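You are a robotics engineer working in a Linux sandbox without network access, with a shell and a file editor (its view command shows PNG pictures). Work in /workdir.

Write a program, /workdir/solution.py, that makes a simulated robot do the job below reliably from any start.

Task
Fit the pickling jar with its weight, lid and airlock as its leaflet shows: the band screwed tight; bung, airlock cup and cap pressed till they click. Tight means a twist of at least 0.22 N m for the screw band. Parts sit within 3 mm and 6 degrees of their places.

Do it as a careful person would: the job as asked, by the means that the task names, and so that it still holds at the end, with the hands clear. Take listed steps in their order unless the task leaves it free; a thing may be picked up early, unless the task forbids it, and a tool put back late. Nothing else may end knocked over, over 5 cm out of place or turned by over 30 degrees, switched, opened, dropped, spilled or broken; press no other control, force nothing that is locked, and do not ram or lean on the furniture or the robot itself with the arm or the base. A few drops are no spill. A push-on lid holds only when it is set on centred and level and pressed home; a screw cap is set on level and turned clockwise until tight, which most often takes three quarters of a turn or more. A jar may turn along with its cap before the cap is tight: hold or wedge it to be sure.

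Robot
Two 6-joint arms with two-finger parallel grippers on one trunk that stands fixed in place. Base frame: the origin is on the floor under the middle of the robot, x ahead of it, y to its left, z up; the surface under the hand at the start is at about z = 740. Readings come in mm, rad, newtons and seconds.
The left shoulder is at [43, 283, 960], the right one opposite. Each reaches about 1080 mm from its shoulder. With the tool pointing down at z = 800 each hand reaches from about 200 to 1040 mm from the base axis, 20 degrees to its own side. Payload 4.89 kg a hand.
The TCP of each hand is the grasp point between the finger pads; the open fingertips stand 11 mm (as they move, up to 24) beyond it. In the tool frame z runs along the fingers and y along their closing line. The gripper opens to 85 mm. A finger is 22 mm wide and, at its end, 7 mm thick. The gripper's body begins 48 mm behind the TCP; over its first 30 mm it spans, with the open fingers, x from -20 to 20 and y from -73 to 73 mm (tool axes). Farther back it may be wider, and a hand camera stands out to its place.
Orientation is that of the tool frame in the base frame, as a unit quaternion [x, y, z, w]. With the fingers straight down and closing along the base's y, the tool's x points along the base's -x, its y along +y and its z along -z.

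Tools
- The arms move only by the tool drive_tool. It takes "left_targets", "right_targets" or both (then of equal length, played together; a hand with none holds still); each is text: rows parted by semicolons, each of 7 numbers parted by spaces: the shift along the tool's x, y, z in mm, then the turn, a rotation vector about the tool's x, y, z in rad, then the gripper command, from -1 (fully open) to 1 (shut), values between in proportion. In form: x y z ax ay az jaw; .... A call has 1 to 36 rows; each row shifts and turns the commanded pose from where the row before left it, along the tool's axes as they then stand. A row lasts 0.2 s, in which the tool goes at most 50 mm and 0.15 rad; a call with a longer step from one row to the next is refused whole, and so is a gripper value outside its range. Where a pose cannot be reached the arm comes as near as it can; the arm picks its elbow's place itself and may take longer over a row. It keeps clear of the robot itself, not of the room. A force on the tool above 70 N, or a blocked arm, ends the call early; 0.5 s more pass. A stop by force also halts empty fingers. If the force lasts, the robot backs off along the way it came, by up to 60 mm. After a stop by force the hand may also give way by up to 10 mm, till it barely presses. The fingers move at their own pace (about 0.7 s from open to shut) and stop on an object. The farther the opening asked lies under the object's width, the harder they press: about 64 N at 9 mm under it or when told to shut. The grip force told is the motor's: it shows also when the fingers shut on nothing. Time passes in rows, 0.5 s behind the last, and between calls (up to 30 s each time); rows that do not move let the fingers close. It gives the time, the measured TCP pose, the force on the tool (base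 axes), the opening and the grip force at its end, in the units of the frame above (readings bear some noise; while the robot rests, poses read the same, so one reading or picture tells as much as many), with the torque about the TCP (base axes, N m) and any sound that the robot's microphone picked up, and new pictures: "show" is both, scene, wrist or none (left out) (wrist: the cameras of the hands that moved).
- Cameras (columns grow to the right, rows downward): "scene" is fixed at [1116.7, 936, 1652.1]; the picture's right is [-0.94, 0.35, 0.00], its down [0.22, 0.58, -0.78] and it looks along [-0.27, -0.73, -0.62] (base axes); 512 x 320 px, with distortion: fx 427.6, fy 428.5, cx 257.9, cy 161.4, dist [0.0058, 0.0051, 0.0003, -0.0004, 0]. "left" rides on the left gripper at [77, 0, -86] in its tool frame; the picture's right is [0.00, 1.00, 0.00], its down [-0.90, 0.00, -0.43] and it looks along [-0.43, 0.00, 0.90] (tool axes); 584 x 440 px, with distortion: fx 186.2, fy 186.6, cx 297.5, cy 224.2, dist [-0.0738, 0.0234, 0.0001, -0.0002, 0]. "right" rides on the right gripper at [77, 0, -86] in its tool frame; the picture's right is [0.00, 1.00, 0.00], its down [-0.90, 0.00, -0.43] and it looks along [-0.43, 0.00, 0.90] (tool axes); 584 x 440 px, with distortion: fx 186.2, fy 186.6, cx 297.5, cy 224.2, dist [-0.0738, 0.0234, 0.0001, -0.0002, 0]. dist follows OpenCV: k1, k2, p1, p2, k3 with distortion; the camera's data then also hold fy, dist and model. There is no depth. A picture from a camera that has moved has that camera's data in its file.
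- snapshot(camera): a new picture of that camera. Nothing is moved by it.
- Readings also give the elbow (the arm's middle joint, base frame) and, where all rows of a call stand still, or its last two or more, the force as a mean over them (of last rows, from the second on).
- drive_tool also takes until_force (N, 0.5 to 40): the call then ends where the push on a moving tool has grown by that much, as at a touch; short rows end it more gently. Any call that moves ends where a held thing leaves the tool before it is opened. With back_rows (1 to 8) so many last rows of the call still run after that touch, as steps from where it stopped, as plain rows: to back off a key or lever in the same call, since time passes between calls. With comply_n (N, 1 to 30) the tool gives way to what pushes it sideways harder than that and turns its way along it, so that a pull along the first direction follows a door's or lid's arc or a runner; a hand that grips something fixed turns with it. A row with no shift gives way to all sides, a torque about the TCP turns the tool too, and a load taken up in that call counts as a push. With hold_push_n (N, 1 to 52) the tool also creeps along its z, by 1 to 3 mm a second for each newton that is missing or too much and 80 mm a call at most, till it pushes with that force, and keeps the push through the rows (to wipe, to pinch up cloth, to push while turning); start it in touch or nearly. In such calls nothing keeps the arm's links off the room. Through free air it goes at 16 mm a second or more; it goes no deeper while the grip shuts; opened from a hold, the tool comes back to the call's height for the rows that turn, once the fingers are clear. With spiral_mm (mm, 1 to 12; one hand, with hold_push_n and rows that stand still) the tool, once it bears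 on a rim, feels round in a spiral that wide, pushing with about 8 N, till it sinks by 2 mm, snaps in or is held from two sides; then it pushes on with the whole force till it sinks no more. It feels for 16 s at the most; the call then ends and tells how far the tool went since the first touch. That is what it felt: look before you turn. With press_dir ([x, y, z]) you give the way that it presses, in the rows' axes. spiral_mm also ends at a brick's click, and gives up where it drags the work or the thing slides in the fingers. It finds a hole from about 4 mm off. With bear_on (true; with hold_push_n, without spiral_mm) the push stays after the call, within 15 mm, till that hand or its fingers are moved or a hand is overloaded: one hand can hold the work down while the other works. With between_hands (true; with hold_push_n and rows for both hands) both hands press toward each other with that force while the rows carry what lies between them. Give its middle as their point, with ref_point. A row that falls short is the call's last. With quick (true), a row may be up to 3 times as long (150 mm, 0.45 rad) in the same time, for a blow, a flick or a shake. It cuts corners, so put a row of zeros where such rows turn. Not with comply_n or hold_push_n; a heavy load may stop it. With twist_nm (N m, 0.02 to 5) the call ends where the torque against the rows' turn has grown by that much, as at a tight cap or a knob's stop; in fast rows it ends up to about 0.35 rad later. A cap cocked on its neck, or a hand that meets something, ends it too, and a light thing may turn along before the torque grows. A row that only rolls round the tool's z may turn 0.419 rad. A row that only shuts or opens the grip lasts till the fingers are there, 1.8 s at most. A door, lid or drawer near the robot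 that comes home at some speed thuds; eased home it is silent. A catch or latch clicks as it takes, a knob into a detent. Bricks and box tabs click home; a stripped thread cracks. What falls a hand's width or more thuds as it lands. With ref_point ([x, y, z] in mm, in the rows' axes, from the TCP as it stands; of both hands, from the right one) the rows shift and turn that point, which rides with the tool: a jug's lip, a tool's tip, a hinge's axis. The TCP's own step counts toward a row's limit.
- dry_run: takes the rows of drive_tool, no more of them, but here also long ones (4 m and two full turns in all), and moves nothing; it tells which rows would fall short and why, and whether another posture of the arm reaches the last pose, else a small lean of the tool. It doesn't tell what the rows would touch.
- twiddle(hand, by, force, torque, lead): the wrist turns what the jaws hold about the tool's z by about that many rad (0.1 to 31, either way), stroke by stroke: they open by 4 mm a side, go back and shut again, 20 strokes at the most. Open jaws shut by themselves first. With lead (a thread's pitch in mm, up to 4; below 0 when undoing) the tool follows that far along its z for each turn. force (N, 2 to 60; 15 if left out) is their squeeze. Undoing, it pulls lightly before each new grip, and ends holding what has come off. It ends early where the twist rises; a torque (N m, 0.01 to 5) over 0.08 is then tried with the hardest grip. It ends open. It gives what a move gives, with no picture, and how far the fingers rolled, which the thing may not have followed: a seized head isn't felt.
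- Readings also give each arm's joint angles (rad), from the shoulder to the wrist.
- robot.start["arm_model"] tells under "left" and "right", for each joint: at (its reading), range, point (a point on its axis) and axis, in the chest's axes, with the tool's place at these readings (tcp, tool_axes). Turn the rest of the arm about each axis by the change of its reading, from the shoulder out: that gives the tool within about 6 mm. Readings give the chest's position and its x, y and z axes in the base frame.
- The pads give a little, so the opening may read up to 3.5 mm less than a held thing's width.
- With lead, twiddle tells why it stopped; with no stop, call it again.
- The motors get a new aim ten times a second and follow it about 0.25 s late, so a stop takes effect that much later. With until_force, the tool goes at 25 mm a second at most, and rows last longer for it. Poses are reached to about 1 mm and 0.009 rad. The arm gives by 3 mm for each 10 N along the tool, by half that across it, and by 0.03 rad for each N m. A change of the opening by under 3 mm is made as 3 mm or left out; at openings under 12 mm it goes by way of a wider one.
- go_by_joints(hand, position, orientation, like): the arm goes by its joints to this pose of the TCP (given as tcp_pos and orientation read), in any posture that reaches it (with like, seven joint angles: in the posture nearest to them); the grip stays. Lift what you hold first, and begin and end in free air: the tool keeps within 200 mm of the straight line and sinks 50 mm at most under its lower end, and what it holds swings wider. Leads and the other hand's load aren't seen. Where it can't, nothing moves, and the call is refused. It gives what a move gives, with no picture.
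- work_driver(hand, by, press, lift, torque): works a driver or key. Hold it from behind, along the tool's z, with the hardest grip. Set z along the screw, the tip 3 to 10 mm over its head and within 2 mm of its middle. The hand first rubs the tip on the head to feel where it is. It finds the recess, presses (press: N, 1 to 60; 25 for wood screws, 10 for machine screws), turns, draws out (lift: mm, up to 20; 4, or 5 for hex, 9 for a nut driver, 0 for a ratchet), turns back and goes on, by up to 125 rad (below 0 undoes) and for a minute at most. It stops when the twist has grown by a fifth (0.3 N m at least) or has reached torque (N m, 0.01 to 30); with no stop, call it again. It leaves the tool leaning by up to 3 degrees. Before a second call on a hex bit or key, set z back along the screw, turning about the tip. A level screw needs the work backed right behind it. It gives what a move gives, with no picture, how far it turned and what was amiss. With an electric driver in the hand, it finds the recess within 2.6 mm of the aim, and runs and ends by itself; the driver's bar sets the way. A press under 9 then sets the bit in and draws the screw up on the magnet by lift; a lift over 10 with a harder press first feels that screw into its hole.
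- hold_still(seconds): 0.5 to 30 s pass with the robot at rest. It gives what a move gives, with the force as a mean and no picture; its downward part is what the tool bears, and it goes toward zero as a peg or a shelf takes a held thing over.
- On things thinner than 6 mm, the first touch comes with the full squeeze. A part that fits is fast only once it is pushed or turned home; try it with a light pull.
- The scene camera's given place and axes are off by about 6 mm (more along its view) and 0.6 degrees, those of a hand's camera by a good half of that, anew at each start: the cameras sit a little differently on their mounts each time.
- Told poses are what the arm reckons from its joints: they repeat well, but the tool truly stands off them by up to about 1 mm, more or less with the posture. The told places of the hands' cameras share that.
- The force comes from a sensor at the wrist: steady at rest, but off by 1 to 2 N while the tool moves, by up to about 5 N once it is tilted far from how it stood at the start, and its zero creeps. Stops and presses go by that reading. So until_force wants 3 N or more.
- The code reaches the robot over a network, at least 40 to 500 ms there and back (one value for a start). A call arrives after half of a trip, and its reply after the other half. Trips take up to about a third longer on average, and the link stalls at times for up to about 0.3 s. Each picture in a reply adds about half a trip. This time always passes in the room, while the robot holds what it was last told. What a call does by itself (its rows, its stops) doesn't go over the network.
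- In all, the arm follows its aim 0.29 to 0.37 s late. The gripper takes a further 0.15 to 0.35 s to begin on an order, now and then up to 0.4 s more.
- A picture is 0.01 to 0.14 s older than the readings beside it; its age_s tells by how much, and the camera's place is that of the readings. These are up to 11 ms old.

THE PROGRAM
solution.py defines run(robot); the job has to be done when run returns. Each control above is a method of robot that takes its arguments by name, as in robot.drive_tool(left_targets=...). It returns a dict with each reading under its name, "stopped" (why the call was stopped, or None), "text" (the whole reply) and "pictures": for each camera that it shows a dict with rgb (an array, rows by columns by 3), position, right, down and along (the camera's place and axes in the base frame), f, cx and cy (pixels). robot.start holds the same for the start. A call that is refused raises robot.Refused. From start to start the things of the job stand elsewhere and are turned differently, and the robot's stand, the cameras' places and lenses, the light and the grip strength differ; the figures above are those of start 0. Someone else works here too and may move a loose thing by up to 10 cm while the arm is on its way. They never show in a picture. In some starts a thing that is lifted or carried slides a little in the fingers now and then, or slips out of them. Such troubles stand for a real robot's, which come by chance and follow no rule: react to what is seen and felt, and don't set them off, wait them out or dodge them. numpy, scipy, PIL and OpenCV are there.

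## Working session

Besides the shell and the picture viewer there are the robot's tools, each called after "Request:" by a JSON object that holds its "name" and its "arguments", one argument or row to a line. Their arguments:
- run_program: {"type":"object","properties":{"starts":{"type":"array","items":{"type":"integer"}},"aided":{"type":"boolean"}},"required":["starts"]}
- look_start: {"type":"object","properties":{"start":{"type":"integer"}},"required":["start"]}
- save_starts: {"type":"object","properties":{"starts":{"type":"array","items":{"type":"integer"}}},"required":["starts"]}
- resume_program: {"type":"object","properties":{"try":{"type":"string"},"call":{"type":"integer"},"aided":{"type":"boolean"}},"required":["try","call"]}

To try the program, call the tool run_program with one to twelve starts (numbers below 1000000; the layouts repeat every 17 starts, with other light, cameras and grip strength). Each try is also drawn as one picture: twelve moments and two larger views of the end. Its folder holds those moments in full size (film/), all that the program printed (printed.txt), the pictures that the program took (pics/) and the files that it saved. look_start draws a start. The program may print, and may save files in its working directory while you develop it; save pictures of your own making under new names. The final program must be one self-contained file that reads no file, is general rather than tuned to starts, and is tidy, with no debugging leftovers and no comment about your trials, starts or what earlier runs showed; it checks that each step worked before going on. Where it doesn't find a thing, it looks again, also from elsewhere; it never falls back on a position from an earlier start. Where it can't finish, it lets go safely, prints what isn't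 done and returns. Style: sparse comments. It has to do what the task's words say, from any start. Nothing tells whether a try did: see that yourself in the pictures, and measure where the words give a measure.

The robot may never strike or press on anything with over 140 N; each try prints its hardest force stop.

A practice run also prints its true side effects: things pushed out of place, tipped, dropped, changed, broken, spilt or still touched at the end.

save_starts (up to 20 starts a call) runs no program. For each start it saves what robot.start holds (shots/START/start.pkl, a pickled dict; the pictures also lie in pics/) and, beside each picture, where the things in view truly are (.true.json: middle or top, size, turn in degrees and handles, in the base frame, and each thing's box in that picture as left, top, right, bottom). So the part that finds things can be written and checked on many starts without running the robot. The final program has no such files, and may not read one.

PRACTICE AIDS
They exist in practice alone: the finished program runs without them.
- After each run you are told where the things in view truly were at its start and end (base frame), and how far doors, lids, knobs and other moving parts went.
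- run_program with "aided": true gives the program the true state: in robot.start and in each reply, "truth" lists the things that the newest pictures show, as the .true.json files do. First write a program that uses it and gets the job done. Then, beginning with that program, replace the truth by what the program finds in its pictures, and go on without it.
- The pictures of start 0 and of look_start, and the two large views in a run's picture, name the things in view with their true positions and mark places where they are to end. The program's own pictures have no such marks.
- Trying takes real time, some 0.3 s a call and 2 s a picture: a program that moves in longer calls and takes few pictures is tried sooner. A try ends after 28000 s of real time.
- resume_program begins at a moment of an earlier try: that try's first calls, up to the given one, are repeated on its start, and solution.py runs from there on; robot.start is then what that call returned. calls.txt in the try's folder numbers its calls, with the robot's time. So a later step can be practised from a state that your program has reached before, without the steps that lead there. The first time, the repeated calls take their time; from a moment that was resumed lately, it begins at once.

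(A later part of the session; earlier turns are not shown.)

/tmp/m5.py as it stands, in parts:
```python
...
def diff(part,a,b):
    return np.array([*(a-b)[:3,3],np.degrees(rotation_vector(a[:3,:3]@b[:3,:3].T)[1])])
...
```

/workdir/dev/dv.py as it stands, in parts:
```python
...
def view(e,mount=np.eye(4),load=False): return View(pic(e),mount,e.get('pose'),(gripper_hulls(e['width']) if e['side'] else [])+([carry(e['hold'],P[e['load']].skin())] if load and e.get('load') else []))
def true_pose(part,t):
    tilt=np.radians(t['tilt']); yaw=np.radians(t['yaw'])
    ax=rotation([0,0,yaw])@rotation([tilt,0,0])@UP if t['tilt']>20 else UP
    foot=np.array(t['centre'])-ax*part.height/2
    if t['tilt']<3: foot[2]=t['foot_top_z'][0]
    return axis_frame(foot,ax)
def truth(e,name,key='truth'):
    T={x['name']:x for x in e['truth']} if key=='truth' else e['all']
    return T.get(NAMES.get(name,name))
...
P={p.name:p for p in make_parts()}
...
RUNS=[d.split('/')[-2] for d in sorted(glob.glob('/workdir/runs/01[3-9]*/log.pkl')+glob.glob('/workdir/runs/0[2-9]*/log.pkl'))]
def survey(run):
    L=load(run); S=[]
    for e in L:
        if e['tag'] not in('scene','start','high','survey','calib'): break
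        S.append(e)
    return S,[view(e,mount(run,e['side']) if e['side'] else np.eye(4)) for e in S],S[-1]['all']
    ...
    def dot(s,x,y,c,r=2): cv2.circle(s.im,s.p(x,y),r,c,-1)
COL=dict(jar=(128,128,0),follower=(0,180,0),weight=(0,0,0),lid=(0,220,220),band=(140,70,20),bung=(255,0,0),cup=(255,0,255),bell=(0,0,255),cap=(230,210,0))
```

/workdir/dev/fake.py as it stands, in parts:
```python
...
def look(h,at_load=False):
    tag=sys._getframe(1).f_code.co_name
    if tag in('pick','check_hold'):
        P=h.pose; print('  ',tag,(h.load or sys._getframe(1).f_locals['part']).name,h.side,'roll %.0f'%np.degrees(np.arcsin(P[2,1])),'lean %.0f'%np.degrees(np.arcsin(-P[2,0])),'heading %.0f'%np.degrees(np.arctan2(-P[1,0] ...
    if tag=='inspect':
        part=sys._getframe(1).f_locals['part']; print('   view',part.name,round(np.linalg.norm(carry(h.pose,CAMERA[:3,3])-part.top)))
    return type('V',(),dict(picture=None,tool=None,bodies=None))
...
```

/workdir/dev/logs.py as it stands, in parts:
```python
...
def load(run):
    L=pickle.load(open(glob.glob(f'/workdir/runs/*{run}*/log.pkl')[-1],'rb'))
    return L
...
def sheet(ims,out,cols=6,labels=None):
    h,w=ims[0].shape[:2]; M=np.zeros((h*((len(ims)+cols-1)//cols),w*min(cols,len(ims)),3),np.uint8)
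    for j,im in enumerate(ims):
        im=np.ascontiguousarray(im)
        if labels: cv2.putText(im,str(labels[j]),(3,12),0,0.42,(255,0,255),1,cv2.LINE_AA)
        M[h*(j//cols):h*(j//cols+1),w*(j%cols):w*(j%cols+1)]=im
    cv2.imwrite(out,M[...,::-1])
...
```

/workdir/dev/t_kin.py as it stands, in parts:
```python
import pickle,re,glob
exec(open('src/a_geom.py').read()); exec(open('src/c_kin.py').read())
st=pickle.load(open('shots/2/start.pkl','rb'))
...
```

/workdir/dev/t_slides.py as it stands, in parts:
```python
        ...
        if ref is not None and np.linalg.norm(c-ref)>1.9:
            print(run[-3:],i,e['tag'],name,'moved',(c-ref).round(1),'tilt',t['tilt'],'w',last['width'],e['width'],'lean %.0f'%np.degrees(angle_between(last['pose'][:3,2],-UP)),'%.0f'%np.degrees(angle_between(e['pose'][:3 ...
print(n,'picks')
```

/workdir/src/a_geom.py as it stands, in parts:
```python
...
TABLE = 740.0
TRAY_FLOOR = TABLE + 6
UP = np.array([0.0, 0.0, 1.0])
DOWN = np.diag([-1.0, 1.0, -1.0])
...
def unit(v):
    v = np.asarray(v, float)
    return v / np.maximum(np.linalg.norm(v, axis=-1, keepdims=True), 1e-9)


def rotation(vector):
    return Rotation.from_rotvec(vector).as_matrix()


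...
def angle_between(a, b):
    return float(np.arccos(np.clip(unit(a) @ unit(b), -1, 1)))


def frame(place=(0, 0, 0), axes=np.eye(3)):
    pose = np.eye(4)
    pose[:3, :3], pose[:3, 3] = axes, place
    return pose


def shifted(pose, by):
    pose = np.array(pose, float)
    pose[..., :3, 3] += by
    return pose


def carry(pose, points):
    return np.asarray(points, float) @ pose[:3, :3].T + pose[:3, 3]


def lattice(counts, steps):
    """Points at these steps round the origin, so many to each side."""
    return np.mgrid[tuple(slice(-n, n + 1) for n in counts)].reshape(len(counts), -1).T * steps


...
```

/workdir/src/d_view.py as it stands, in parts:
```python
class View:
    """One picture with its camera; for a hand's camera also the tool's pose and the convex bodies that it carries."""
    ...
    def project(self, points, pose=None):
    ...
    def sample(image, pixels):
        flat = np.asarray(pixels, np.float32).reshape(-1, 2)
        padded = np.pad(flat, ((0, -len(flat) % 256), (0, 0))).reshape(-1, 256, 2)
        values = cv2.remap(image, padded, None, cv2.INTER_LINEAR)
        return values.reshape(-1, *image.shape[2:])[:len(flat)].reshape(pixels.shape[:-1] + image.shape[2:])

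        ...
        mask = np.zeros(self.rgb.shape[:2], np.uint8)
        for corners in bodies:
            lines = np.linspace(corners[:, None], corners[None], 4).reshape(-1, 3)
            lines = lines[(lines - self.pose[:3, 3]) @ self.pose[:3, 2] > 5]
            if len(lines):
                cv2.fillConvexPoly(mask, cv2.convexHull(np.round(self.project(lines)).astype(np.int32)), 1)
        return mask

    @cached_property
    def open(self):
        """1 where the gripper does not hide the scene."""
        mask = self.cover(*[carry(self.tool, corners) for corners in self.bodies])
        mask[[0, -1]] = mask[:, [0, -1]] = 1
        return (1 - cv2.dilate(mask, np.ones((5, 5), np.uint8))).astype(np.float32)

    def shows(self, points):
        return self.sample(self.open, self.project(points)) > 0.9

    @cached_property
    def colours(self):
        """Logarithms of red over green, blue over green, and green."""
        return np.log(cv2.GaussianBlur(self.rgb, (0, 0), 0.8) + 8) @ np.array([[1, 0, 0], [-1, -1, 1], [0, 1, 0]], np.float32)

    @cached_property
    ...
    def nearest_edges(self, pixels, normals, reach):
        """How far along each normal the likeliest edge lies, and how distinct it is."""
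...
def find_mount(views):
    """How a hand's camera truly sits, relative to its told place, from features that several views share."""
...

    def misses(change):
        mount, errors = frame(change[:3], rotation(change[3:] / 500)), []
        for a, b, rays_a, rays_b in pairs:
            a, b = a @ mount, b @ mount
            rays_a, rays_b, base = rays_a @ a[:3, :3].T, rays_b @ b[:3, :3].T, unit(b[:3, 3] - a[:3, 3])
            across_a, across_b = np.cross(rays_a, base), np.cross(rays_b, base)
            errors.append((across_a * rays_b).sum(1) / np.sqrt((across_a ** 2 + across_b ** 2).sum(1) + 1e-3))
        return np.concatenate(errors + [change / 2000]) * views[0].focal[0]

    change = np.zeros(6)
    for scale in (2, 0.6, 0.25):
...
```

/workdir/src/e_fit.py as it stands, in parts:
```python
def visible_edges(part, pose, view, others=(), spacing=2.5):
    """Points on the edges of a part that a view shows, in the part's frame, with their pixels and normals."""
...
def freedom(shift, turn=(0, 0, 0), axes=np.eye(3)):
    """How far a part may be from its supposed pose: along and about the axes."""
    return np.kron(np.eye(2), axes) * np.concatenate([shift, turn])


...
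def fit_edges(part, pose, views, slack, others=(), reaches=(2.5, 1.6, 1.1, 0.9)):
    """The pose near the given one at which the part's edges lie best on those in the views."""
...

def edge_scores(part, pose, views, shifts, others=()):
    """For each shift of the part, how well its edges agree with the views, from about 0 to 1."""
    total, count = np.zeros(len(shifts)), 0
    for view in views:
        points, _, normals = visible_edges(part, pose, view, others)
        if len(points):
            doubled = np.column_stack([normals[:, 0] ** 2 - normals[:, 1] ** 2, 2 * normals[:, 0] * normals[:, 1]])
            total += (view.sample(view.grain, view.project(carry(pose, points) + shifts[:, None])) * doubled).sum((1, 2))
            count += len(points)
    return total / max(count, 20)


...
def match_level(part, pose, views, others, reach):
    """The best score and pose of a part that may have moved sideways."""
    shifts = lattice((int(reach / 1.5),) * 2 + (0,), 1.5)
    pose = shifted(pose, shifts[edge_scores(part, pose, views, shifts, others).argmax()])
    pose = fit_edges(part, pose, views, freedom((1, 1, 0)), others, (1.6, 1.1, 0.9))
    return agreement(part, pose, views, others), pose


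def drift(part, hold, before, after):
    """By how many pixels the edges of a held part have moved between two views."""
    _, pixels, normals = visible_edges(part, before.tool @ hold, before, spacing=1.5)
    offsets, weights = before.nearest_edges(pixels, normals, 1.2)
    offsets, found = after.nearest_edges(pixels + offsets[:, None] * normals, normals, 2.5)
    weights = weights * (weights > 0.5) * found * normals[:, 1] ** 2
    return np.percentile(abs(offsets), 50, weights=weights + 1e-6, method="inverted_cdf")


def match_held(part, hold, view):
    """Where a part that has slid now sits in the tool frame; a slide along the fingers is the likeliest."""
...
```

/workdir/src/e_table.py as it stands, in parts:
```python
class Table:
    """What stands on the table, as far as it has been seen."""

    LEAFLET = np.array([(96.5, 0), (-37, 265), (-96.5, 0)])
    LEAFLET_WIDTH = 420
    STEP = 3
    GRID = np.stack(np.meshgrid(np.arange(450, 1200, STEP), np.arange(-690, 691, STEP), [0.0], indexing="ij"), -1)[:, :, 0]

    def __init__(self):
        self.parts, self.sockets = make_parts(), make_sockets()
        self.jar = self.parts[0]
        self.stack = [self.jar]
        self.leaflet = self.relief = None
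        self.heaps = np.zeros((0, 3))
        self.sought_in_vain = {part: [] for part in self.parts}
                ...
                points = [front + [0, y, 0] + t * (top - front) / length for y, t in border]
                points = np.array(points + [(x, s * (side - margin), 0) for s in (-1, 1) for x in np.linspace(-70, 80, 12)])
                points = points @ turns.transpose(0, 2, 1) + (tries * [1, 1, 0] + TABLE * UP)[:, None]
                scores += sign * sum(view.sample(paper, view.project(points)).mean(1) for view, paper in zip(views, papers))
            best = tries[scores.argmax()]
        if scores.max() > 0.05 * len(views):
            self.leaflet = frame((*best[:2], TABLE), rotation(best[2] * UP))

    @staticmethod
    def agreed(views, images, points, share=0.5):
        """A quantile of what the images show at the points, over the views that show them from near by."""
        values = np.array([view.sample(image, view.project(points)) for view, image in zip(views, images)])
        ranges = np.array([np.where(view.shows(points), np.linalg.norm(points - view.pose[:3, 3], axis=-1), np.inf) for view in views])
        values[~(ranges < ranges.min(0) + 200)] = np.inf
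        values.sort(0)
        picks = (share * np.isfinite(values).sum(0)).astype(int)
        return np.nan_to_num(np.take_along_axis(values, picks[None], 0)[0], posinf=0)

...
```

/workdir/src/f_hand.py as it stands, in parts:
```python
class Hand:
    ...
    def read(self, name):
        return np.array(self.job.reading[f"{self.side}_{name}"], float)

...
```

```bash
cd /workdir && export OMP_NUM_THREADS=1 OPENBLAS_NUM_THREADS=1
cat > /tmp/v2.py <<'E'
exec(open('/workdir/dev/dv.py').read())
L=load('016_start316'); T=L[20]['all']; print(T['airlock tray'],T['jar lid tray'])
ims=[]
for run,i,n in(('016_start316',100,'airlock tray'),('016_start306',78,'airlock tray'),('016_start319',78,'airlock tray'),('016_start319',79,'airlock tray')):
    L=load(run); e=L[i]; v=view(e,e['mount']); t=e['all'][n]; F=frame((*t['centre'][:2],740),rotation(UP*np.radians(t['yaw'])))
    k=5; c=v.project(e['poses']['cup'][:3,3]+e['poses']['cup'][:3,2]*30); A=np.array([[k,0,250-k*c[0]],[0,k,250-k*c[1]]]); im=cv2.warpAffine(v.rgb,A,(500,500),flags=cv2.INTER_CUBIC).clip(0,255).astype(np.uint8)
    s=np.linspace(-1,1,25)
    for h,z,col in((t['size'][0]/2,12,(255,0,255)),(t['size'][0]/2,0,(255,0,0)),(t['size'][0]/2-4,12,(0,0,255)),(t['size'][0]/2-4,6,(0,160,0))):
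        for p in v.project(carry(F,[(*(np.array([a*h,b*h])[::d]),z) for a in s for b in(-1,1) for d in(1,-1)])): cv2.circle(im,tuple(np.round(A@[*p,1]).astype(int).tolist()),1,col,-1)
    if '319' in run:
        tp=e['poses']['cup'].copy(); tp[2,3]=763
        for p in visible_edges(P['cup'],tp,v)[1]: cv2.circle(im,tuple(np.round(A@[*p,1]).astype(int).tolist()),1,(0,0,0),-1)
    ims.append(im)
sheet(ims,'/workdir/v/m1.png',2)
E
python3 /tmp/v2.py; grep -h -e '  mount' runs/016_start3{12,19,06,16,13}/log.txt
```

```text
{'name': 'airlock tray', 'centre': [770.0, 185.0, 751.0], 'size': [200.0, 200.0, 23.0], 'yaw': 89.0, 'tilt': 0, 'foot_top_z': [740.0, 763.0]} {'name': 'jar lid tray', 'centre': [770.0, -230.0, 746.0], 'size': [200.0, 200.0, 12.0], 'yaw': 90.0, 'tilt': 0, 'foot_top_z': [740.0, 752.0]}
   mount [ 0.5 -0.9  4. ] [-3.1  0.7  1.3]
   mount [ 2.9  3.8 -0.1] [-3.   4.7  0.8]
   mount [ 0.3  0.9 -5.7] [ -4.6 -10.1   0.8]
   mount [2.8 0.6 6. ] [2.4 6.7 1.7]
   mount [0.9 1.9 4.6] [ 3.4  0.8 -1. ]
   mount [ 1.9 -3.6 -7.4] [-1.5 -0.3 -0.5]
   mount [3.2 0.1 7. ] [-9.5 -3.7 -1.1]
   mount [ 6.   2.2 -0.4] [-2.  -0.4  0.2]
   mount [0.9 0.9 2. ] [ 4.6 -1.9 -2.5]
   mount [ 0.6 -0.6  1.4] [6.7 3.  5.6]
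```

View /workdir/v/m1.png

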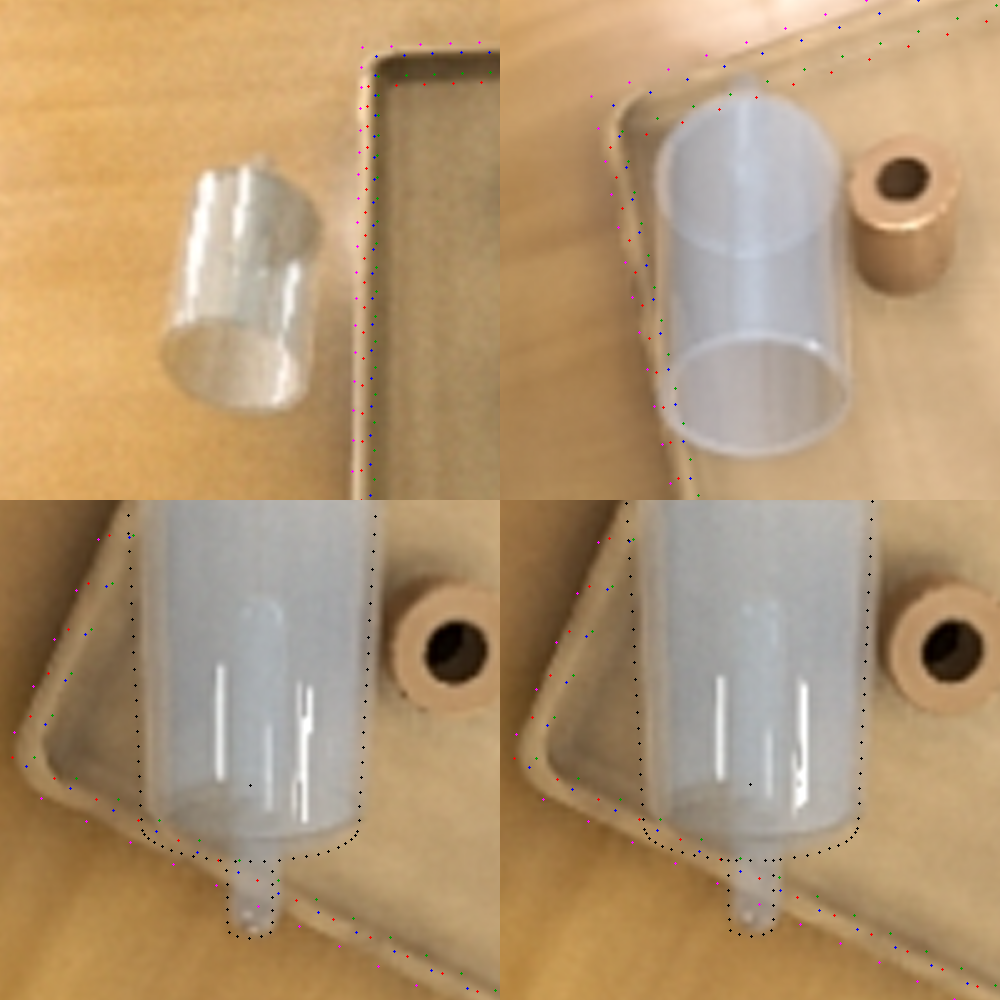

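```bash
cd /workdir && export OMP_NUM_THREADS=1 OPENBLAS_NUM_THREADS=1 && python3 - <<'E'
def sub(f,a,b):
    s=open(f).read(); assert a in s,(f,a); open(f,'w').write(s.replace(a,b))
sub('src/d_view.py',"""    def misses(change):
        mount, errors = frame(change[:3], rotation(change[3:] / 500)), []
        for a, b, rays_a, rays_b in pairs:
            a, b = a @ mount, b @ mount
            rays_a, rays_b, base = rays_a @ a[:3, :3].T, rays_b @ b[:3, :3].T, unit(b[:3, 3] - a[:3, 3])
            across_a, across_b = np.cross(rays_a, base), np.cross(rays_b, base)
            errors.append((across_a * rays_b).sum(1) / np.sqrt((across_a ** 2 + across_b ** 2).sum(1) + 1e-3))
""","""    def misses(change):
        mount, errors = frame(change[:3], rotation(change[3:] / 500)), []
        for a, b, rays_a, rays_b in pairs:
            a, b = a @ mount, b @ mount
            rays_a, rays_b, base = rays_a @ a[:3, :3].T, rays_b @ b[:3, :3].T, unit(b[:3, 3] - a[:3, 3])
            across_a, across_b = np.cross(rays_a, base), np.cross(rays_b, base)
            errors.append((across_a * rays_b).sum(1) / np.sqrt((across_a ** 2 + across_b ** 2).sum(1) + 1e-3))
            on_table = a[:3, 3] + rays_a * (TABLE - a[2, 3]) / np.minimum(rays_a[:, 2:], -0.1)
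            errors.append(PLANE * (np.cross(unit(on_table - b[:3, 3]), rays_b) * unit(across_b)).sum(1))
""")
E
cat > dev/t_mount.py <<'E'
exec(open('/workdir/dev/dv.py').read())
out=[]
for run in RUNS[int(sys.argv[1])::2]:
    if run.startswith(('013','015')): continue
    L=load(run); S=survey(run)[0]
    for side in('left','right'):
        V=[view(e) for e in S if e['side']==side and e['tag']!='start']; pairs=[]
        for a,b in pairwise(L):
            n=a['tag'].split()[-1]
            if a['tag']==b['tag'] and a['side']==b['side']==side and n in P and n!='cup' and truth(a,n) and truth(a,n)['tilt']<2 and np.linalg.norm(a['pose'][:3,3]-b['pose'][:3,3])>40 and not(n in('follower','weight','bell') and truth(a,n)['centre'][2]>800): pairs.append((a,b,n))
        pairs=pairs[:14]
        if len(pairs)<4: continue
        row=[]
        for PLANE in eval(sys.argv[2]):
            m=find_mount(V); E=[]
            for a,b,n in pairs:
                t=truth(a,n); tp=true_pose(P[n],t); tp[2,3]=t['centre'][2]-P[n].height/2; W=[view(e,m,True) for e in(a,b)]
                sh=lattice((2,2,3),1.5); p=shifted(tp,sh[edge_scores(P[n],tp,W,sh).argmax()]); p=fit_edges(P[n],p,W,freedom((3,3,3)),(),(1.6,1.1,.9)); E.append((p-tp)[:3,3])
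            row.append(np.r_[np.median(E,0),np.sqrt(np.mean(np.square(E),0))])
        out.append(row); print(run[-3:],side[0],len(pairs),*[r[:3].round(1) for r in row],flush=True)
print(np.sqrt(np.mean(np.square(out),0)))
E
(timeout 570 python3 dev/t_mount.py 0 '(0,1)' > /tmp/f1.txt 2>&1 & timeout 570 python3 dev/t_mount.py 1 '(0,1)' > /tmp/f2.txt 2>&1; wait); cat /tmp/f1.txt /tmp/f2.txt
```

```text
205 r 4 [-0.   0.2  0.9] [ 0.6  0.4 -5.8]
208 r 14 [ 0.6 -0.8  1. ] [-2.9 -1.8 -3.6]
211 r 4 [0.3 0.9 1.5] [-2.  -1.7 -5.2]
213 r 4 [-0.8 -0.3  1.6] [-0.8  1.6 -8.3]
218 r 14 [-0.3  0.6  0.6] [-0.4  0.7 -5.4]
306 r 14 [-0.1 -1.   1.1] [-1.5 -1.6 -5.2]
312 l 5 [-0.7 -0.3 -0.5] [-0.3 -0.1 -6.3]
312 r 14 [-0.1  0.8  3.3] [-3.2 -2.7 -6.8]
315 l 14 [ 0.1 -0.6 -0.2] [-0.3 -0.9 -7.5]
315 r 8 [-0.7  0.8 -0.1] [ 0.2  1.6 -7.6]
317 l 14 [ 0.3 -0.9  0.8] [-0.5  0.3 -4.6]
317 r 12 [0.5 1.1 0.9] [-2.4  1.7 -4.6]
319 l 9 [ 0.6  0.2 -1.5] [ 0.4  0.6 -8.3]
319 r 13 [-0.6  0.5  0.8] [-0.1  0.8 -4.3]
321 l 14 [ 0.3 -0.5  2. ] [-0.1 -0.3 -4.8]
321 r 13 [ 0.7 -0.5  0.9] [-1.2 -3.  -4.1]
[[0.48 0.67 1.33 0.62 0.79 1.71]
 [1.46 1.5  5.97 1.72 1.9  6.78]]
204 r 4 [0.8 0.4 0.8] [-0.9 -1.7 -9.6]
207 r 4 [0.2 0.1 1.8] [ 0.5 -2.2 -5.6]
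209 r 4 [1.2 1.6 0.1] [ 1.4  1.2 -5.4]
212 r 4 [0.3 0.3 0.5] [ 0.4  0.  -7.3]
216 l 13 [ 0.4 -0.3 -1. ] [-0.3 -0.3 -7.2]
216 r 14 [0.9 0.3 0.7] [-2.5 -2.2 -5.4]
308 l 6 [ 1.3 -0.8 -2.6] [ 1.1  0.2 -6.2]
308 r 14 [0.5 0.5 2.8] [ 0.2  0.1 -5.1]
313 l 9 [-0.1 -0.6 -0.7] [ 0.2 -0.5 -3.9]
313 r 13 [0.1 0.4 0.2] [-2.  -2.  -6.3]
316 r 13 [0.3 0.4 1.2] [ 0.8  0.5 -6.4]
318 l 4 [1.  0.2 1. ] [-0.1  0.1 -6.1]
318 r 13 [ 0.9 -0.2 -0. ] [-1.6  1.3 -4.7]
320 l 8 [-0.8 -0.3 -1.5] [ 0.9 -0.6 -6.5]
320 r 14 [-0.1  0.6  0.3] [-0.3  0.6 -4.5]
322 l 6 [-0.8 -1.4  0.4] [-1.4 -3.2 -7. ]
322 r 14 [ 0.8 -0.6  1. ] [-1.4  1.3 -4.4]
[[0.74 0.66 1.24 0.83 0.78 1.77]
 [1.15 1.4  6.13 1.4  1.76 6.87]]
```

```bash
cd /workdir && export OMP_NUM_THREADS=1 OPENBLAS_NUM_THREADS=1 && sed -i '/on_table = a\[:3, 3\]/d;/errors.append(PLANE/d' src/d_view.py && cat > dev/t_held.py <<'E'
exec(open('/workdir/dev/dv.py').read())
f='/workdir/v/heldpairs.pkl'
if not os.path.exists(f):
    D=[]
    for run in RUNS:
        a=None
        for i,e in enumerate(load(run)):
            if not e.get('truth'): continue
            n=e['tag'].split()[-1]
            if e['tag'].startswith('held') and n in P and truth(e,n): a=e; k=0; hold=None
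            elif e['tag'].startswith('over') and a and a['tag'].split()[-1]==n and truth(e,n) and k<2:
                c=[(np.linalg.inv(x['pose'])@[*truth(x,n)['centre'],1])[:3] for x in(a,e)]; k+=1
                if hold is None: hold=e['hold']
                D.append((run,i,n,a,e,hold,c[1]-c[0]))
    pickle.dump(D,open(f,'wb'))
D=pickle.load(open(f,'rb'))
def m1(part,hold,before,after):
    pose=before.tool@hold
    points,pixels,normals=visible_edges(part,pose,before,spacing=1.5)
    offsets,weights=before.nearest_edges(pixels,normals,1.2); weights=weights*(weights>.5)+1e-6
    slides=np.arange(-12,12.1,.25)
    moved=before.project(carry(pose,points)+slides[:,None,None]*before.tool[:3,2])+offsets[:,None]*normals
    slope=lambda v,px:np.linalg.norm(v.sample(v.tones,px+.7*normals)-v.sample(v.tones,px-.7*normals),axis=-1)
    a=slope(before,moved[len(slides)//2]); b=slope(after,moved)
    doubled=np.column_stack([normals[:,0]**2-normals[:,1]**2,2*normals[:,0]*normals[:,1]])
    g=(after.sample(after.grain,moved)*doubled).sum(-1); g0=(before.sample(before.grain,moved[len(slides)//2])*doubled).sum(-1)
    sc=(g*np.minimum(b/np.maximum(a,1),1.5)**.5)@weights/(g0@weights)-.004*abs(slides)
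    return slides[sc.argmax()],(g[sc.argmax()]@weights)/(g0@weights)
def m2(part,hold,before,after):
    pose=before.tool@hold
    points,pixels,normals=visible_edges(part,pose,before,spacing=1.5)
    slides=np.arange(-12,12.1,.25)
    moved=before.project(carry(pose,points)+slides[:,None,None]*before.tool[:3,2])
    def profile(v,px):
        s=v.sample(v.tones,px[...,None,:]+np.arange(-4,5)[:,None]*normals[:,None]*.8)
        d=np.linalg.norm(np.diff(s,axis=-2),axis=-1); d=d-d.mean(-1,keepdims=True)
        return d/np.sqrt((d*d).sum(-1,keepdims=True)+v.faint**2)
    a=profile(before,pixels); sc=(profile(after,moved)*a).sum((1,2))/(a*a).sum()-.004*abs(slides)
    return slides[sc.argmax()],sc.max()
def m3(part,hold,before,after):
    pose=before.tool@hold
    points,pixels,normals=visible_edges(part,pose,before,spacing=1.5)
    slides=np.arange(-12,12.1,.25)
    moved=before.project(carry(pose,points)+slides[:,None,None]*before.tool[:3,2])
    def profile(v,px):
        s=v.sample(v.grain,px[...,None,:]+np.arange(-4,5)[:,None]*normals[:,None]); d=s-s.mean(-2,keepdims=True)
        return d
    a=profile(before,pixels); b=profile(after,moved); sc=(b*a).sum((1,2,3))/np.sqrt((a*a).sum()*(b*b).sum((1,2,3)))-.004*abs(slides)
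    return slides[sc.argmax()],sc.max()
R={}
for run,i,n,a,e,hold,c in D:
    m=a.get('mount'); m=mount(run,a['side']) if m is None else m
    A,B=view(a,m),view(e,m); r=[f(P[n],hold,A,B) for f in(m1,m2,m3)]
    R.setdefault(n,[]).append([c[2],*np.ravel(r)])
    if abs(c[2])>1.8 or max(abs(x[0]-c[2]) for x in r)>1.7: print(run[-3:],i,n,c.round(1),np.ravel(r).round(2))
for n,r in R.items():
    r=np.array(r); r=r[abs(r[:,0])<12]; print(n,len(r),'rms',np.sqrt(((r[:,1::2]-r[:,:1])**2).mean(0)),'min score',r[:,2::2].min(0))
E
python3 dev/t_held.py
```

```text
103 71 band [ 0.1 -0.4 -5.5] [-5.25  0.93 -5.5   0.63 -5.    0.41]
209 31 follower [ 0.6  0.3 -1. ] [ 0.    0.95 12.    0.61 -1.75  0.19]
218 98 band [ 0.5  0.5 -2.4] [-2.75  1.01 -3.    0.52 -2.75  0.36]
218 113 band [-0.5  0.7 -3. ] [-3.25  0.99 -3.5   0.57 -3.25  0.47]
312 134 band [ 0.8 -0.4 -3.7] [-3.75  0.94 -3.75  0.68 -3.    0.48]
312 135 band [ 0.8  0.4 -3.5] [-3.75  0.95 -3.75  0.64 -3.25  0.48]
312 198 cup [-1.  -0.8 -0.1] [-2.75  1.03 -0.25  0.79 -0.5   0.56]
315 57 band [-0.8  1.  -3.3] [-4.25  0.93 -3.75  0.53 -3.25  0.49]
315 71 bung [-0.2  0.4 -1.7] [-0.25  1.11  0.25  0.7  -0.25  0.55]
315 111 cap [-1.4  0.1  1.5] [-0.5   0.94  0.    0.65 -0.25  0.47]
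316 28 follower [ 0.5 -0.   5.1] [ 5.75  0.88 12.    0.16  7.    0.3 ]
317 110 cup [ 0.2 -0.1  1.1] [-0.5   0.59 -0.75  0.67 -0.25  0.38]
317 131 bell [-0.1  0.9  0.7] [ 0.    0.98  0.    0.88 -1.25  0.51]
318 113 bell [ 0.2 -0.7 -5. ] [-5.    0.87 -5.5   0.77 -5.75  0.57]
318 114 bell [-0.3 -0.  -5.1] [-5.    0.86 -5.25  0.79 -5.75  0.58]
318 132 cap [ -0.6  -0.9 -45.9] [10.    0.27 10.5   0.08  9.25  0.12]
318 155 cap [-0.2 -0.3  0.2] [ 0.    0.88 -1.25  0.51 -1.5   0.47]
318 156 cap [-0.9  0.2  0.4] [ 0.    0.88 -1.25  0.54 -2.    0.47]
320 73 band [-0.3  0.2 -2.4] [-2.25  0.96 -2.5   0.76 -2.25  0.57]
320 74 band [-0.5 -0.9 -2.7] [-2.25  0.98 -2.5   0.75 -2.25  0.58]
320 91 bung [-0.5 -0.2  0.8] [0.   1.24 4.5  0.26 1.   0.32]
322 27 follower [-0.3 -0.1  1.5] [-0.25  0.89  0.    0.82 -0.25  0.52]
322 71 bung [ 0.6 -0.4 -4. ] [-3.75  1.09 -3.25  0.77 -3.5   0.55]
322 98 bell [0.6 0.3 2.2] [1.5  1.05 1.5  0.92 1.   0.62]
follower 25 rms [0.86 3.04 0.99] min score [0.86 0.16 0.19]
weight 24 rms [0.34 0.34 0.34] min score [0.73 0.45 0.43]
lid 20 rms [0.52 0.48 0.52] min score [0.72 0.6  0.35]
band 24 rms [0.54 0.29 0.32] min score [0.85 0.52 0.36]
bung 16 rms [0.76 1.17 0.62] min score [1.01 0.26 0.28]
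cup 17 rms [0.9  0.78 0.85] min score [0.32 0.44 0.27]
bell 13 rms [0.58 0.54 0.98] min score [0.86 0.77 0.48]
cap 22 rms [0.69 0.81 1.  ] min score [0.79 0.51 0.3 ]
```

```bash
cd /workdir && export OMP_NUM_THREADS=1 OPENBLAS_NUM_THREADS=1 && python3 - <<'E'
s=open('/workdir/dev/t_held.py').read()
s=s[:s.index('R={}')]+'''
def m4(part,hold,before,after):
    pose=before.tool@hold
    points,pixels,normals=visible_edges(part,pose,before,spacing=1.5)
    offsets,weights=before.nearest_edges(pixels,normals,1.2); weights=weights*(weights>.5)
    slides=np.arange(-48,49)/4
    moved=before.project(carry(pose,points)+slides[:,None,None]*before.tool[:3,2])+offsets[:,None]*normals
    slope=lambda v,px:np.linalg.norm(v.sample(v.tones,px+.7*normals)-v.sample(v.tones,px-.7*normals),axis=-1)
    doubled=np.column_stack([normals[:,0]**2-normals[:,1]**2,2*normals[:,0]*normals[:,1]])
    f=lambda v,px:((v.sample(v.grain,px)*doubled).sum(-1)*slope(v,px)**PW)@weights
    sc=f(after,moved)/max(f(before,moved[48]),1); k=(sc*(1-.06*(abs(slides)>1))).argmax()
    return slides[k],sc[k]
for PW in(0,.3,.6):
  R={}
  for run,i,n,a,e,hold,c in D:
    m=a.get('mount'); m=mount(run,a['side']) if m is None else m
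    A,B=view(a,m),view(e,m); r=m4(P[n],hold,A,B); R.setdefault(n,[]).append([c[2],*r])
    if abs(r[0]-c[2])>1.5 or r[1]<.65: print('  ',run[-3:],i,n,c.round(1),np.round(r,2))
  print(PW,[(n,float(np.sqrt(np.mean([(x[0]-x[1])**2 for x in r if abs(x[0])<12])).round(2))) for n,r in R.items()])
'''
exec(s)
E
```

```text
   306 27 follower [-0.1 -0.3  0.8] [-1.    0.88]
   312 198 cup [-1.  -0.8 -0.1] [-2.5   1.03]
   315 111 cap [-1.4  0.1  1.5] [-1.    0.97]
   315 112 cap [-0.7  0.5  1. ] [-1.    0.97]
   317 109 cup [1.  0.7 0.5] [-0.5   0.61]
   317 110 cup [ 0.2 -0.1  1.1] [-0.75  0.59]
   318 132 cap [ -0.6  -0.9 -45.9] [9.75 0.27]
   319 145 cup [-0.3 -1.   0.4] [10.5   0.45]
   320 74 band [-0.5 -0.9 -2.7] [-1.    0.93]
   321 71 bung [ 0.3 -0.1  0.1] [-2.25  1.08]
   322 27 follower [-0.3 -0.1  1.5] [-0.75  0.89]
0 [('follower', 1.02), ('weight', 0.43), ('lid', 0.61), ('band', 0.71), ('bung', 0.88), ('cup', 2.63), ('bell', 0.78), ('cap', 0.92)]
   312 198 cup [-1.  -0.8 -0.1] [-2.75  1.02]
   315 88 cup [ 0.1 -1.4 -0.1] [0.5  0.61]
   315 111 cap [-1.4  0.1  1.5] [-0.25  1.03]
   317 110 cup [ 0.2 -0.1  1.1] [-0.5   0.62]
   318 132 cap [ -0.6  -0.9 -45.9] [10.25  0.29]
   319 145 cup [-0.3 -1.   0.4] [11.    0.41]
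   322 27 follower [-0.3 -0.1  1.5] [-0.5   0.87]
0.3 [('follower', 0.93), ('weight', 0.34), ('lid', 0.49), ('band', 0.45), ('bung', 0.73), ('cup', 2.73), ('bell', 0.66), ('cap', 0.67)]
   306 48 lid [0.5 0.3 0.3] [0.   0.63]
   306 57 band [-0.5 -0.1 -1.2] [-1.    0.64]
   308 75 band [-0.6 -0.   0.1] [-0.25  0.63]
   312 198 cup [-1.  -0.8 -0.1] [-2.75  1.  ]
   315 71 bung [-0.2  0.4 -1.7] [0.   1.23]
   315 88 cup [ 0.1 -1.4 -0.1] [0.5  0.52]
   315 111 cap [-1.4  0.1  1.5] [0.   1.16]
   316 67 lid [-0.6  0.3  0.7] [0.25 0.64]
   317 48 lid [ 0.4  0.5 -0.1] [0.25 0.63]
   317 110 cup [ 0.2 -0.1  1.1] [-0.5   0.65]
   318 48 lid [0.4 0.1 0.6] [0.25 0.62]
   318 57 band [ 0.1 -0.1 -1.8] [-1.    0.55]
   318 58 band [-0.1 -0.2 -1.2] [-1.    0.57]
   318 132 cap [ -0.6  -0.9 -45.9] [10.75  0.3 ]
   319 145 cup [-0.3 -1.   0.4] [11.    0.39]
   322 27 follower [-0.3 -0.1  1.5] [-0.25  0.87]
   322 57 band [-0.1 -0.   0.3] [0.   0.61]
0.6 [('follower', 0.89), ('weight', 0.34), ('lid', 0.52), ('band', 0.42), ('bung', 0.71), ('cup', 2.75), ('bell', 0.62), ('cap', 0.62)]
```

```bash
cd /workdir && export OMP_NUM_THREADS=1 OPENBLAS_NUM_THREADS=1 && python3 - <<'E'
s=open('/workdir/src/e_fit.py').read()
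s=s[:s.index('def drift(')]+'''def match_held(part, hold, before, after):
    """How far a held part has slid along the fingers between two views, and how alike its edges then look."""
    points, _, normals = visible_edges(part, before.tool @ hold, before, spacing=1.5)
    slides = np.arange(-48, 49) / 4
    pixels = before.project(carry(before.tool, carry(hold, points) + slides[:, None, None] * UP))
    offsets, weights = before.nearest_edges(pixels[48], normals, 1.2)
    pixels += offsets[:, None] * normals

    def features(view, pixels):
        across = view.sample(view.tones, pixels[..., None, :] + np.linspace(-3.2, 3.2, 9)[:, None] * normals[:, None])
        slopes = np.linalg.norm(np.diff(across, axis=-2), axis=-1)
        strength = (view.sample(view.grain, pixels) * doubled(normals)).sum(-1) * slopes[..., 3:5].mean(-1) ** 0.3
        slopes -= slopes.mean(-1, keepdims=True)
        return strength @ weights ** 2, slopes / np.sqrt((slopes ** 2).sum(-1, keepdims=True) + view.faint ** 2)

    (strength, profiles), (strengths, tried) = features(before, pixels[48]), features(after, pixels)
    scores = 0.6 * strengths / (strength + 1) + 0.4 * (tried * profiles).sum((1, 2)) / ((profiles ** 2).sum() + 1)
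    best = (scores - 0.004 * abs(slides) - 0.03 * (slides != 0)).argmax()
    return slides[best], scores[best]
'''
s=s.replace('''def edge_scores(''','''def doubled(normals):
    """The directions with their angles doubled, so that opposite ones are alike."""
    x, y = np.moveaxis(normals, -1, 0)
    return np.stack([x * x - y * y, 2 * x * y], -1)


def edge_scores(''').replace('''            doubled = np.column_stack([normals[:, 0] ** 2 - normals[:, 1] ** 2, 2 * normals[:, 0] * normals[:, 1]])
''','').replace("shifts[:, None])) * doubled).sum","shifts[:, None])) * doubled(normals)).sum")
open('/workdir/src/e_fit.py','w').write(s)
s=open('/workdir/dev/t_held.py').read()
s=s[:s.index('def m1')]+'''R={}
for run,i,n,a,e,hold,c in D:
    m=a.get('mount'); m=mount(run,a['side']) if m is None else m
    A,B=view(a,m),view(e,m); r=match_held(P[n],hold,A,B); R.setdefault(n,[]).append([c[2],*r])
    if abs(r[0]-c[2])>1.4 or r[1]<.62: print('  ',run[-3:],i,n,c.round(1),np.round(r,2))
print([(n,float(np.sqrt(np.mean([(x[0]-x[1])**2 for x in r if abs(x[0])<12])).round(2))) for n,r in R.items()])
'''
open('/workdir/dev/t_held.py','w').write(s)
E
python3 dev/t_held.py
```

```text
   313 107 cap [-0.2  0.2  1.5] [0.  0.8]
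   315 71 bung [-0.2  0.4 -1.7] [0.   0.95]
   315 88 cup [ 0.1 -1.4 -0.1] [0.   0.61]
   315 111 cap [-1.4  0.1  1.5] [0.   0.83]
   317 109 cup [1.  0.7 0.5] [0.   0.61]
   317 110 cup [ 0.2 -0.1  1.1] [-0.5   0.58]
   318 132 cap [ -0.6  -0.9 -45.9] [10.25  0.21]
   318 155 cap [-0.2 -0.3  0.2] [0.   0.61]
   319 145 cup [-0.3 -1.   0.4] [0.   0.41]
   322 27 follower [-0.3 -0.1  1.5] [0.   0.85]
[('follower', 0.74), ('weight', 0.34), ('lid', 0.5), ('band', 0.24), ('bung', 0.74), ('cup', 0.7), ('bell', 0.54), ('cap', 0.65)]
```

```bash
cd /workdir && export OMP_NUM_THREADS=1 OPENBLAS_NUM_THREADS=1 && python3 - <<'E'
def sub(f,a,b):
    s=open(f).read(); assert a in s,(f,a); open(f,'w').write(s.replace(a,b))
sub('src/d_view.py','''    @cached_property
    def grain(self):
        """The doubled direction of the edge at each pixel, of length near 1 where it is distinct."""
        gx, gy = (cv2.Sobel(self.tones, -1, *order, scale=1 / 8) for order in ((1, 0), (0, 1)))
        tensor = np.stack([(gx * gx - gy * gy).sum(-1), 2 * (gx * gy).sum(-1), (gx * gx + gy * gy).sum(-1)], -1)
        tensor = cv2.GaussianBlur(tensor, (0, 0), 0.6)
        return tensor[..., :2] / (tensor[..., 2:] + self.faint ** 2) * self.open[..., None]
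''','''    def grain_of(self, tones):
        """The doubled direction across the edge at each pixel, of length near 1 where it is distinct."""
        gx, gy = (cv2.Sobel(tones, -1, *order, scale=1 / 8) for order in ((1, 0), (0, 1)))
        tensor = np.stack([(gx * gx - gy * gy).sum(-1), 2 * (gx * gy).sum(-1), (gx * gx + gy * gy).sum(-1)], -1)
        tensor = cv2.GaussianBlur(tensor, (0, 0), 0.6)
        return tensor[..., :2] / (tensor[..., 2:] + self.faint ** 2)

    @cached_property
    def grain(self):
        return self.grain_of(self.tones) * self.open[..., None]
''')
sub('src/e_table.py','''    @staticmethod
    def agreed(''','''    def find_trays(self, views):
        """Looks for the two square rims in a map of edges as from straight above."""
        points, grain, total = self.GRID + TRAY_RIM * UP, 0, 1e-3
        for view in views:
            weight = (view.shows(points) * (300 / np.linalg.norm(points - view.pose[:3, 3], axis=-1)) ** 3)[..., None]
            grain, total = grain + weight * view.grain_of(view.sample(view.tones, view.project(points))), total + weight
        grain = (grain / total).astype(np.float32)
        normals = np.array([(1, 0), (0, 1), (-1, 0), (0, -1)])[:, None]
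        rim = (self.TRAY - 2) * (normals + np.linspace(-0.85, 0.85, 9)[:, None] * normals[..., ::-1])

        def scores(tries, image):
            c, s = np.cos(tries[:, 2]), np.sin(tries[:, 2])
            turns = np.moveaxis(np.array([[c, s], [-s, c]]), -1, 0)[:, None]
            cells = (rim @ turns + tries[:, None, None, :2] - self.GRID[0, 0, :2]) / self.STEP
            sides = (View.sample(image, cells[..., ::-1]) * doubled((normals @ turns)[..., ::-1])).sum(-1).mean(-1)
            return np.sort(sides)[:, :3].mean(1)

        tries = lattice((28, 56, 13), (8, 8, 0.06)) + [780, 0, 0]
        merits = np.concatenate([scores(some, cv2.GaussianBlur(grain, (0, 0), 1)) for some in np.array_split(tries, 20)])
        self.trays = []
        for _ in range(2):
            best = tries[merits.argmax()]
            merits[np.linalg.norm((tries - best)[:, :2], axis=1) < 180] = 0
            near = best + lattice((8, 8, 7), (1, 1, 0.008))
            fine = scores(near, grain)
            LOG.append(fine.max())
            if fine.max() > 0.2:
                x, y, turn = near[fine.argmax()]
                self.trays.append(frame((x, y, 0), rotation(turn * UP)))

    def past_trays(self, points):
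        """For each tray, how far outside it each point lies as seen from above."""
        return [abs(carry(np.linalg.inv(tray), points)[..., :2]).max(-1) - self.TRAY for tray in self.trays]

    def floor(self, point):
        return TRAY_FLOOR if any(past < 0 for past in self.past_trays(point)) else TABLE

    @staticmethod
    def agreed(''')
sub('src/e_table.py','''    LEAFLET_WIDTH = 420
''','''    LEAFLET_WIDTH = 420
    TRAY = 100  # half its width
''')
sub('src/a_geom.py','TRAY_FLOOR = TABLE + 6\n','TRAY_FLOOR, TRAY_RIM = TABLE + 6, TABLE + 12\n')
E
cat > dev/t_tray.py <<'E'
exec(open('/workdir/dev/dv.py').read())
for run in RUNS[int(sys.argv[1])::2]:
    S,V,T=survey(run); tb=Table(); LOG=[]; W=[v for e,v in zip(S,V) if e['tag'] not in('scene','start')]; [v.faint for v in W]; t0=time.time(); tb.find_trays(W); out=''
    for f in tb.trays:
        t=min((T[n] for n in('airlock tray','jar lid tray')),key=lambda t:np.linalg.norm(f[:2,3]-t['centre'][:2]))
        out+=' %s %.1f'%((f[:2,3]-t['centre'][:2]).astype(int),(np.degrees(np.arctan2(f[1,0],f[0,0]))-t['yaw']+45)%90-45)
    print(run[-3:],np.round(LOG,2),out,'%.1fs'%(time.time()-t0))
E
(timeout 570 python3 dev/t_tray.py 0 > /tmp/f1.txt 2>&1 & timeout 570 python3 dev/t_tray.py 1 > /tmp/f2.txt 2>&1; wait); paste /tmp/f1.txt /tmp/f2.txt
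```

```text
102 [0.93 0.84]  [-2  3] 0.0 [-1  2] 0.5 1.7s	103 [0.86 0.79]  [-1  0] 0.0 [-1  1] 0.0 1.7s
111 [0.93 0.78]  [-2  3] 0.0 [0 2] 0.0 1.4s	204 [0.9  0.81]  [0 2] -0.5 [0 0] 0.0 1.3s
205 [0.91 0.79]  [-2  0] 0.5 [-1  2] 0.0 1.3s	207 [0.84 0.81]  [-1  0] 0.0 [-1  0] 0.5 1.3s
208 [0.89 0.87]  [-1  1] -0.4 [-2 -1] 0.0 1.3s	209 [0.93 0.84]  [0 2] -0.5 [-2  3] 0.0 0.9s
211 [0.88 0.82]  [-2  1] 0.0 [-1 -2] 0.5 1.0s	212 [0.93 0.91]  [-2  1] 0.0 [-1  2] 0.5 1.0s
213 [0.91 0.8 ]  [-2 -1] 0.0 [0 2] 0.0 1.0s	216 [0.91 0.87]  [-1  0] 0.0 [-1  0] 0.0 1.1s
218 [0.89 0.83]  [-2  0] -0.4 [-2  0] 0.0 1.1s	307 [0.91 0.71]  [-2  0] 0.0 [-1  2] 0.0 1.4s
306 [0.85 0.78]  [-2  1] -0.5 [-2  3] 0.0 1.1s	308 [0.65 0.57]  [7 2] -1.4 [3 5] -1.0 1.0s
312 [0.8  0.69]  [1 1] 0.0 [0 5] -0.1 1.6s	313 [0.78 0.66]  [-2  3] 0.0 [-7 -3] 1.4 1.0s
315 [0.73 0.67]  [-3  3] -0.5 [-8  3] 0.9 1.1s	316 [0.88 0.79]  [-1  0] 0.5 [0 6] -1.1 1.2s
317 [0.7  0.61]  [-1  4] -0.9 [-3  0] 1.4 1.0s	318 [0.84 0.78]  [0 0] 0.9 [-1  6] -0.9 1.2s
319 [0.77 0.79]  [-1  4] 0.0 [-1  1] 0.5 0.9s	320 [0.84 0.7 ]  [-3  1] -0.4 [-3  3] 0.0 1.3s
321 [0.86 0.57]  [-1  2] 0.0 [-3 -2] 2.1 0.9s	322 [0.65 0.68]  [2 0] -0.9 [0 4] -0.8 0.9s
```

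```bash
cd /workdir && export OMP_NUM_THREADS=1 OPENBLAS_NUM_THREADS=1 && rm v/mount_016* && (timeout 570 python3 dev/t_tray.py 0 > /tmp/f1.txt 2>&1 & timeout 570 python3 dev/t_tray.py 1 > /tmp/f2.txt 2>&1; wait); paste /tmp/f1.txt /tmp/f2.txt | tail -7; cat > /tmp/b1.py <<'E'
exec(open('/workdir/dev/dv.py').read())
for run in RUNS:
    L=load(run); ov=[i for i,e in enumerate(L) if e['tag']=='over bell']
    if not ov or ov[-1]+2>=len(L): continue
    e=L[ov[-1]]; a,b=L[ov[-1]+1:ov[-1]+3]; m=a.get('mount'); m=mount(run,a['side']) if m is None else m
    W=[view(x,m) for x in(a,b)]; c=truth(a,'cup')['centre']
    sc,pc=match_level(P['cup'],frame((*c[:2],883)),W,(),3); sb,pb=match_level(P['bell'],frame((*c[:2],904)),W,(),4.6)
    R=e['pose'][:3,:3]; tb=truth(a,'bell'); t0=truth(e,'bell')
    print(run[-3:],len(ov),'seen',((pb-pc)[:3,3]*[1,1,0]@R)[:2].round(1),'%.2f %.2f'%(sc,sb),'true',(np.subtract(tb['centre'],c)*[1,1,0]@R)[:2].round(1),'lean %.0f'%np.degrees(angle_between(R[:,2],-UP)),'base %.0f'%np.linalg.norm(a['pose'][:3,3]-b['pose'][:3,3]),truth(a,'bell')['size'],truth(a,'cup')['size'])
E
python3 /tmp/b1.py
```

```text
218 [0.89 0.83]  [-2  0] -0.4 [-2  0] 0.0 1.1s	307 [0.91 0.71]  [-2  0] 0.0 [-1  2] 0.0 1.6s
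306 [0.9  0.81]  [-2  0] 0.0 [ 0 -2] 0.5 1.2s	308 [0.93 0.75]  [-2  2] 0.0 [ 0 -2] -0.0 0.9s
312 [0.9  0.76]  [-1  3] 0.0 [0 2] -0.1 0.9s	313 [0.9  0.87]  [-2  1] 0.0 [-1  2] -0.5 1.3s
315 [0.91 0.79]  [-2  2] 0.0 [0 2] 0.0 0.9s	316 [0.93 0.88]  [-1  1] 0.0 [-1  2] 0.1 0.9s
317 [0.91 0.84]  [-1  3] 0.0 [-1  2] -0.5 0.9s	318 [0.92 0.87]  [-1  0] 0.0 [-1  0] 0.0 0.9s
319 [0.86 0.83]  [-2  2] -0.5 [-1  1] 0.0 0.8s	320 [0.87 0.79]  [-2  2] -0.9 [-2  0] 0.0 0.9s
321 [0.9  0.87]  [-2  2] 0.0 [-1 -1] 0.0 0.9s	322 [0.91 0.82]  [-1 -1] 0.0 [-2 -2] 0.1 0.9s
216 1 seen [ 0.7 -0.5] 0.58 0.75 true [ 0.4 -1.4] lean 0 base 75 [24.0, 24.0, 41.0] [34.0, 34.0, 66.0]
308 1 seen [-0.1  1.2] 0.64 0.83 true [-0.2  1. ] lean 0 base 75 [24.0, 24.0, 41.0] [34.0, 34.0, 66.0]
312 1 seen [0.1 0.8] 0.65 0.90 true [-0.2  1. ] lean 0 base 75 [24.0, 24.0, 41.0] [34.0, 34.0, 66.0]
313 1 seen [0.3 1. ] 0.64 0.83 true [0.2 1. ] lean 10 base 74 [24.0, 24.0, 41.0] [34.0, 34.0, 66.0]
315 1 seen [ 0.8 -2.5] 0.67 0.44 true [ 1.2 -1.9] lean 1 base 200 [24.0, 24.0, 41.0] [34.0, 34.0, 66.0]
317 1 seen [ 0.2 -1.4] 0.65 0.80 true [-0.5 -2.2] lean 0 base 124 [24.0, 24.0, 41.0] [34.0, 34.0, 66.0]
318 11 seen [-0.1 -2.2] 0.65 0.84 true [ 0.1 -2.2] lean 6 base 74 [24.0, 24.0, 41.0] [34.0, 34.0, 66.0]
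319 1 seen [-0.9  1.3] 0.62 0.86 true [-0.8  0.6] lean 0 base 74 [24.0, 24.0, 41.0] [34.0, 34.0, 66.0]
320 7 seen [2.5 0.1] 0.69 0.89 true [ 2. -0.] lean 5 base 75 [24.0, 24.0, 41.0] [34.0, 34.0, 66.0]
321 1 seen [-0.3  0.3] 0.62 0.81 true [-0.9  0.5] lean 0 base 73 [24.0, 24.0, 41.0] [34.0, 34.0, 66.0]
322 1 seen [ 0.3 -0.9] 0.65 0.84 true [ 0.2 -1. ] lean 0 base 76 [24.0, 24.0, 41.0] [34.0, 34.0, 66.0]
```

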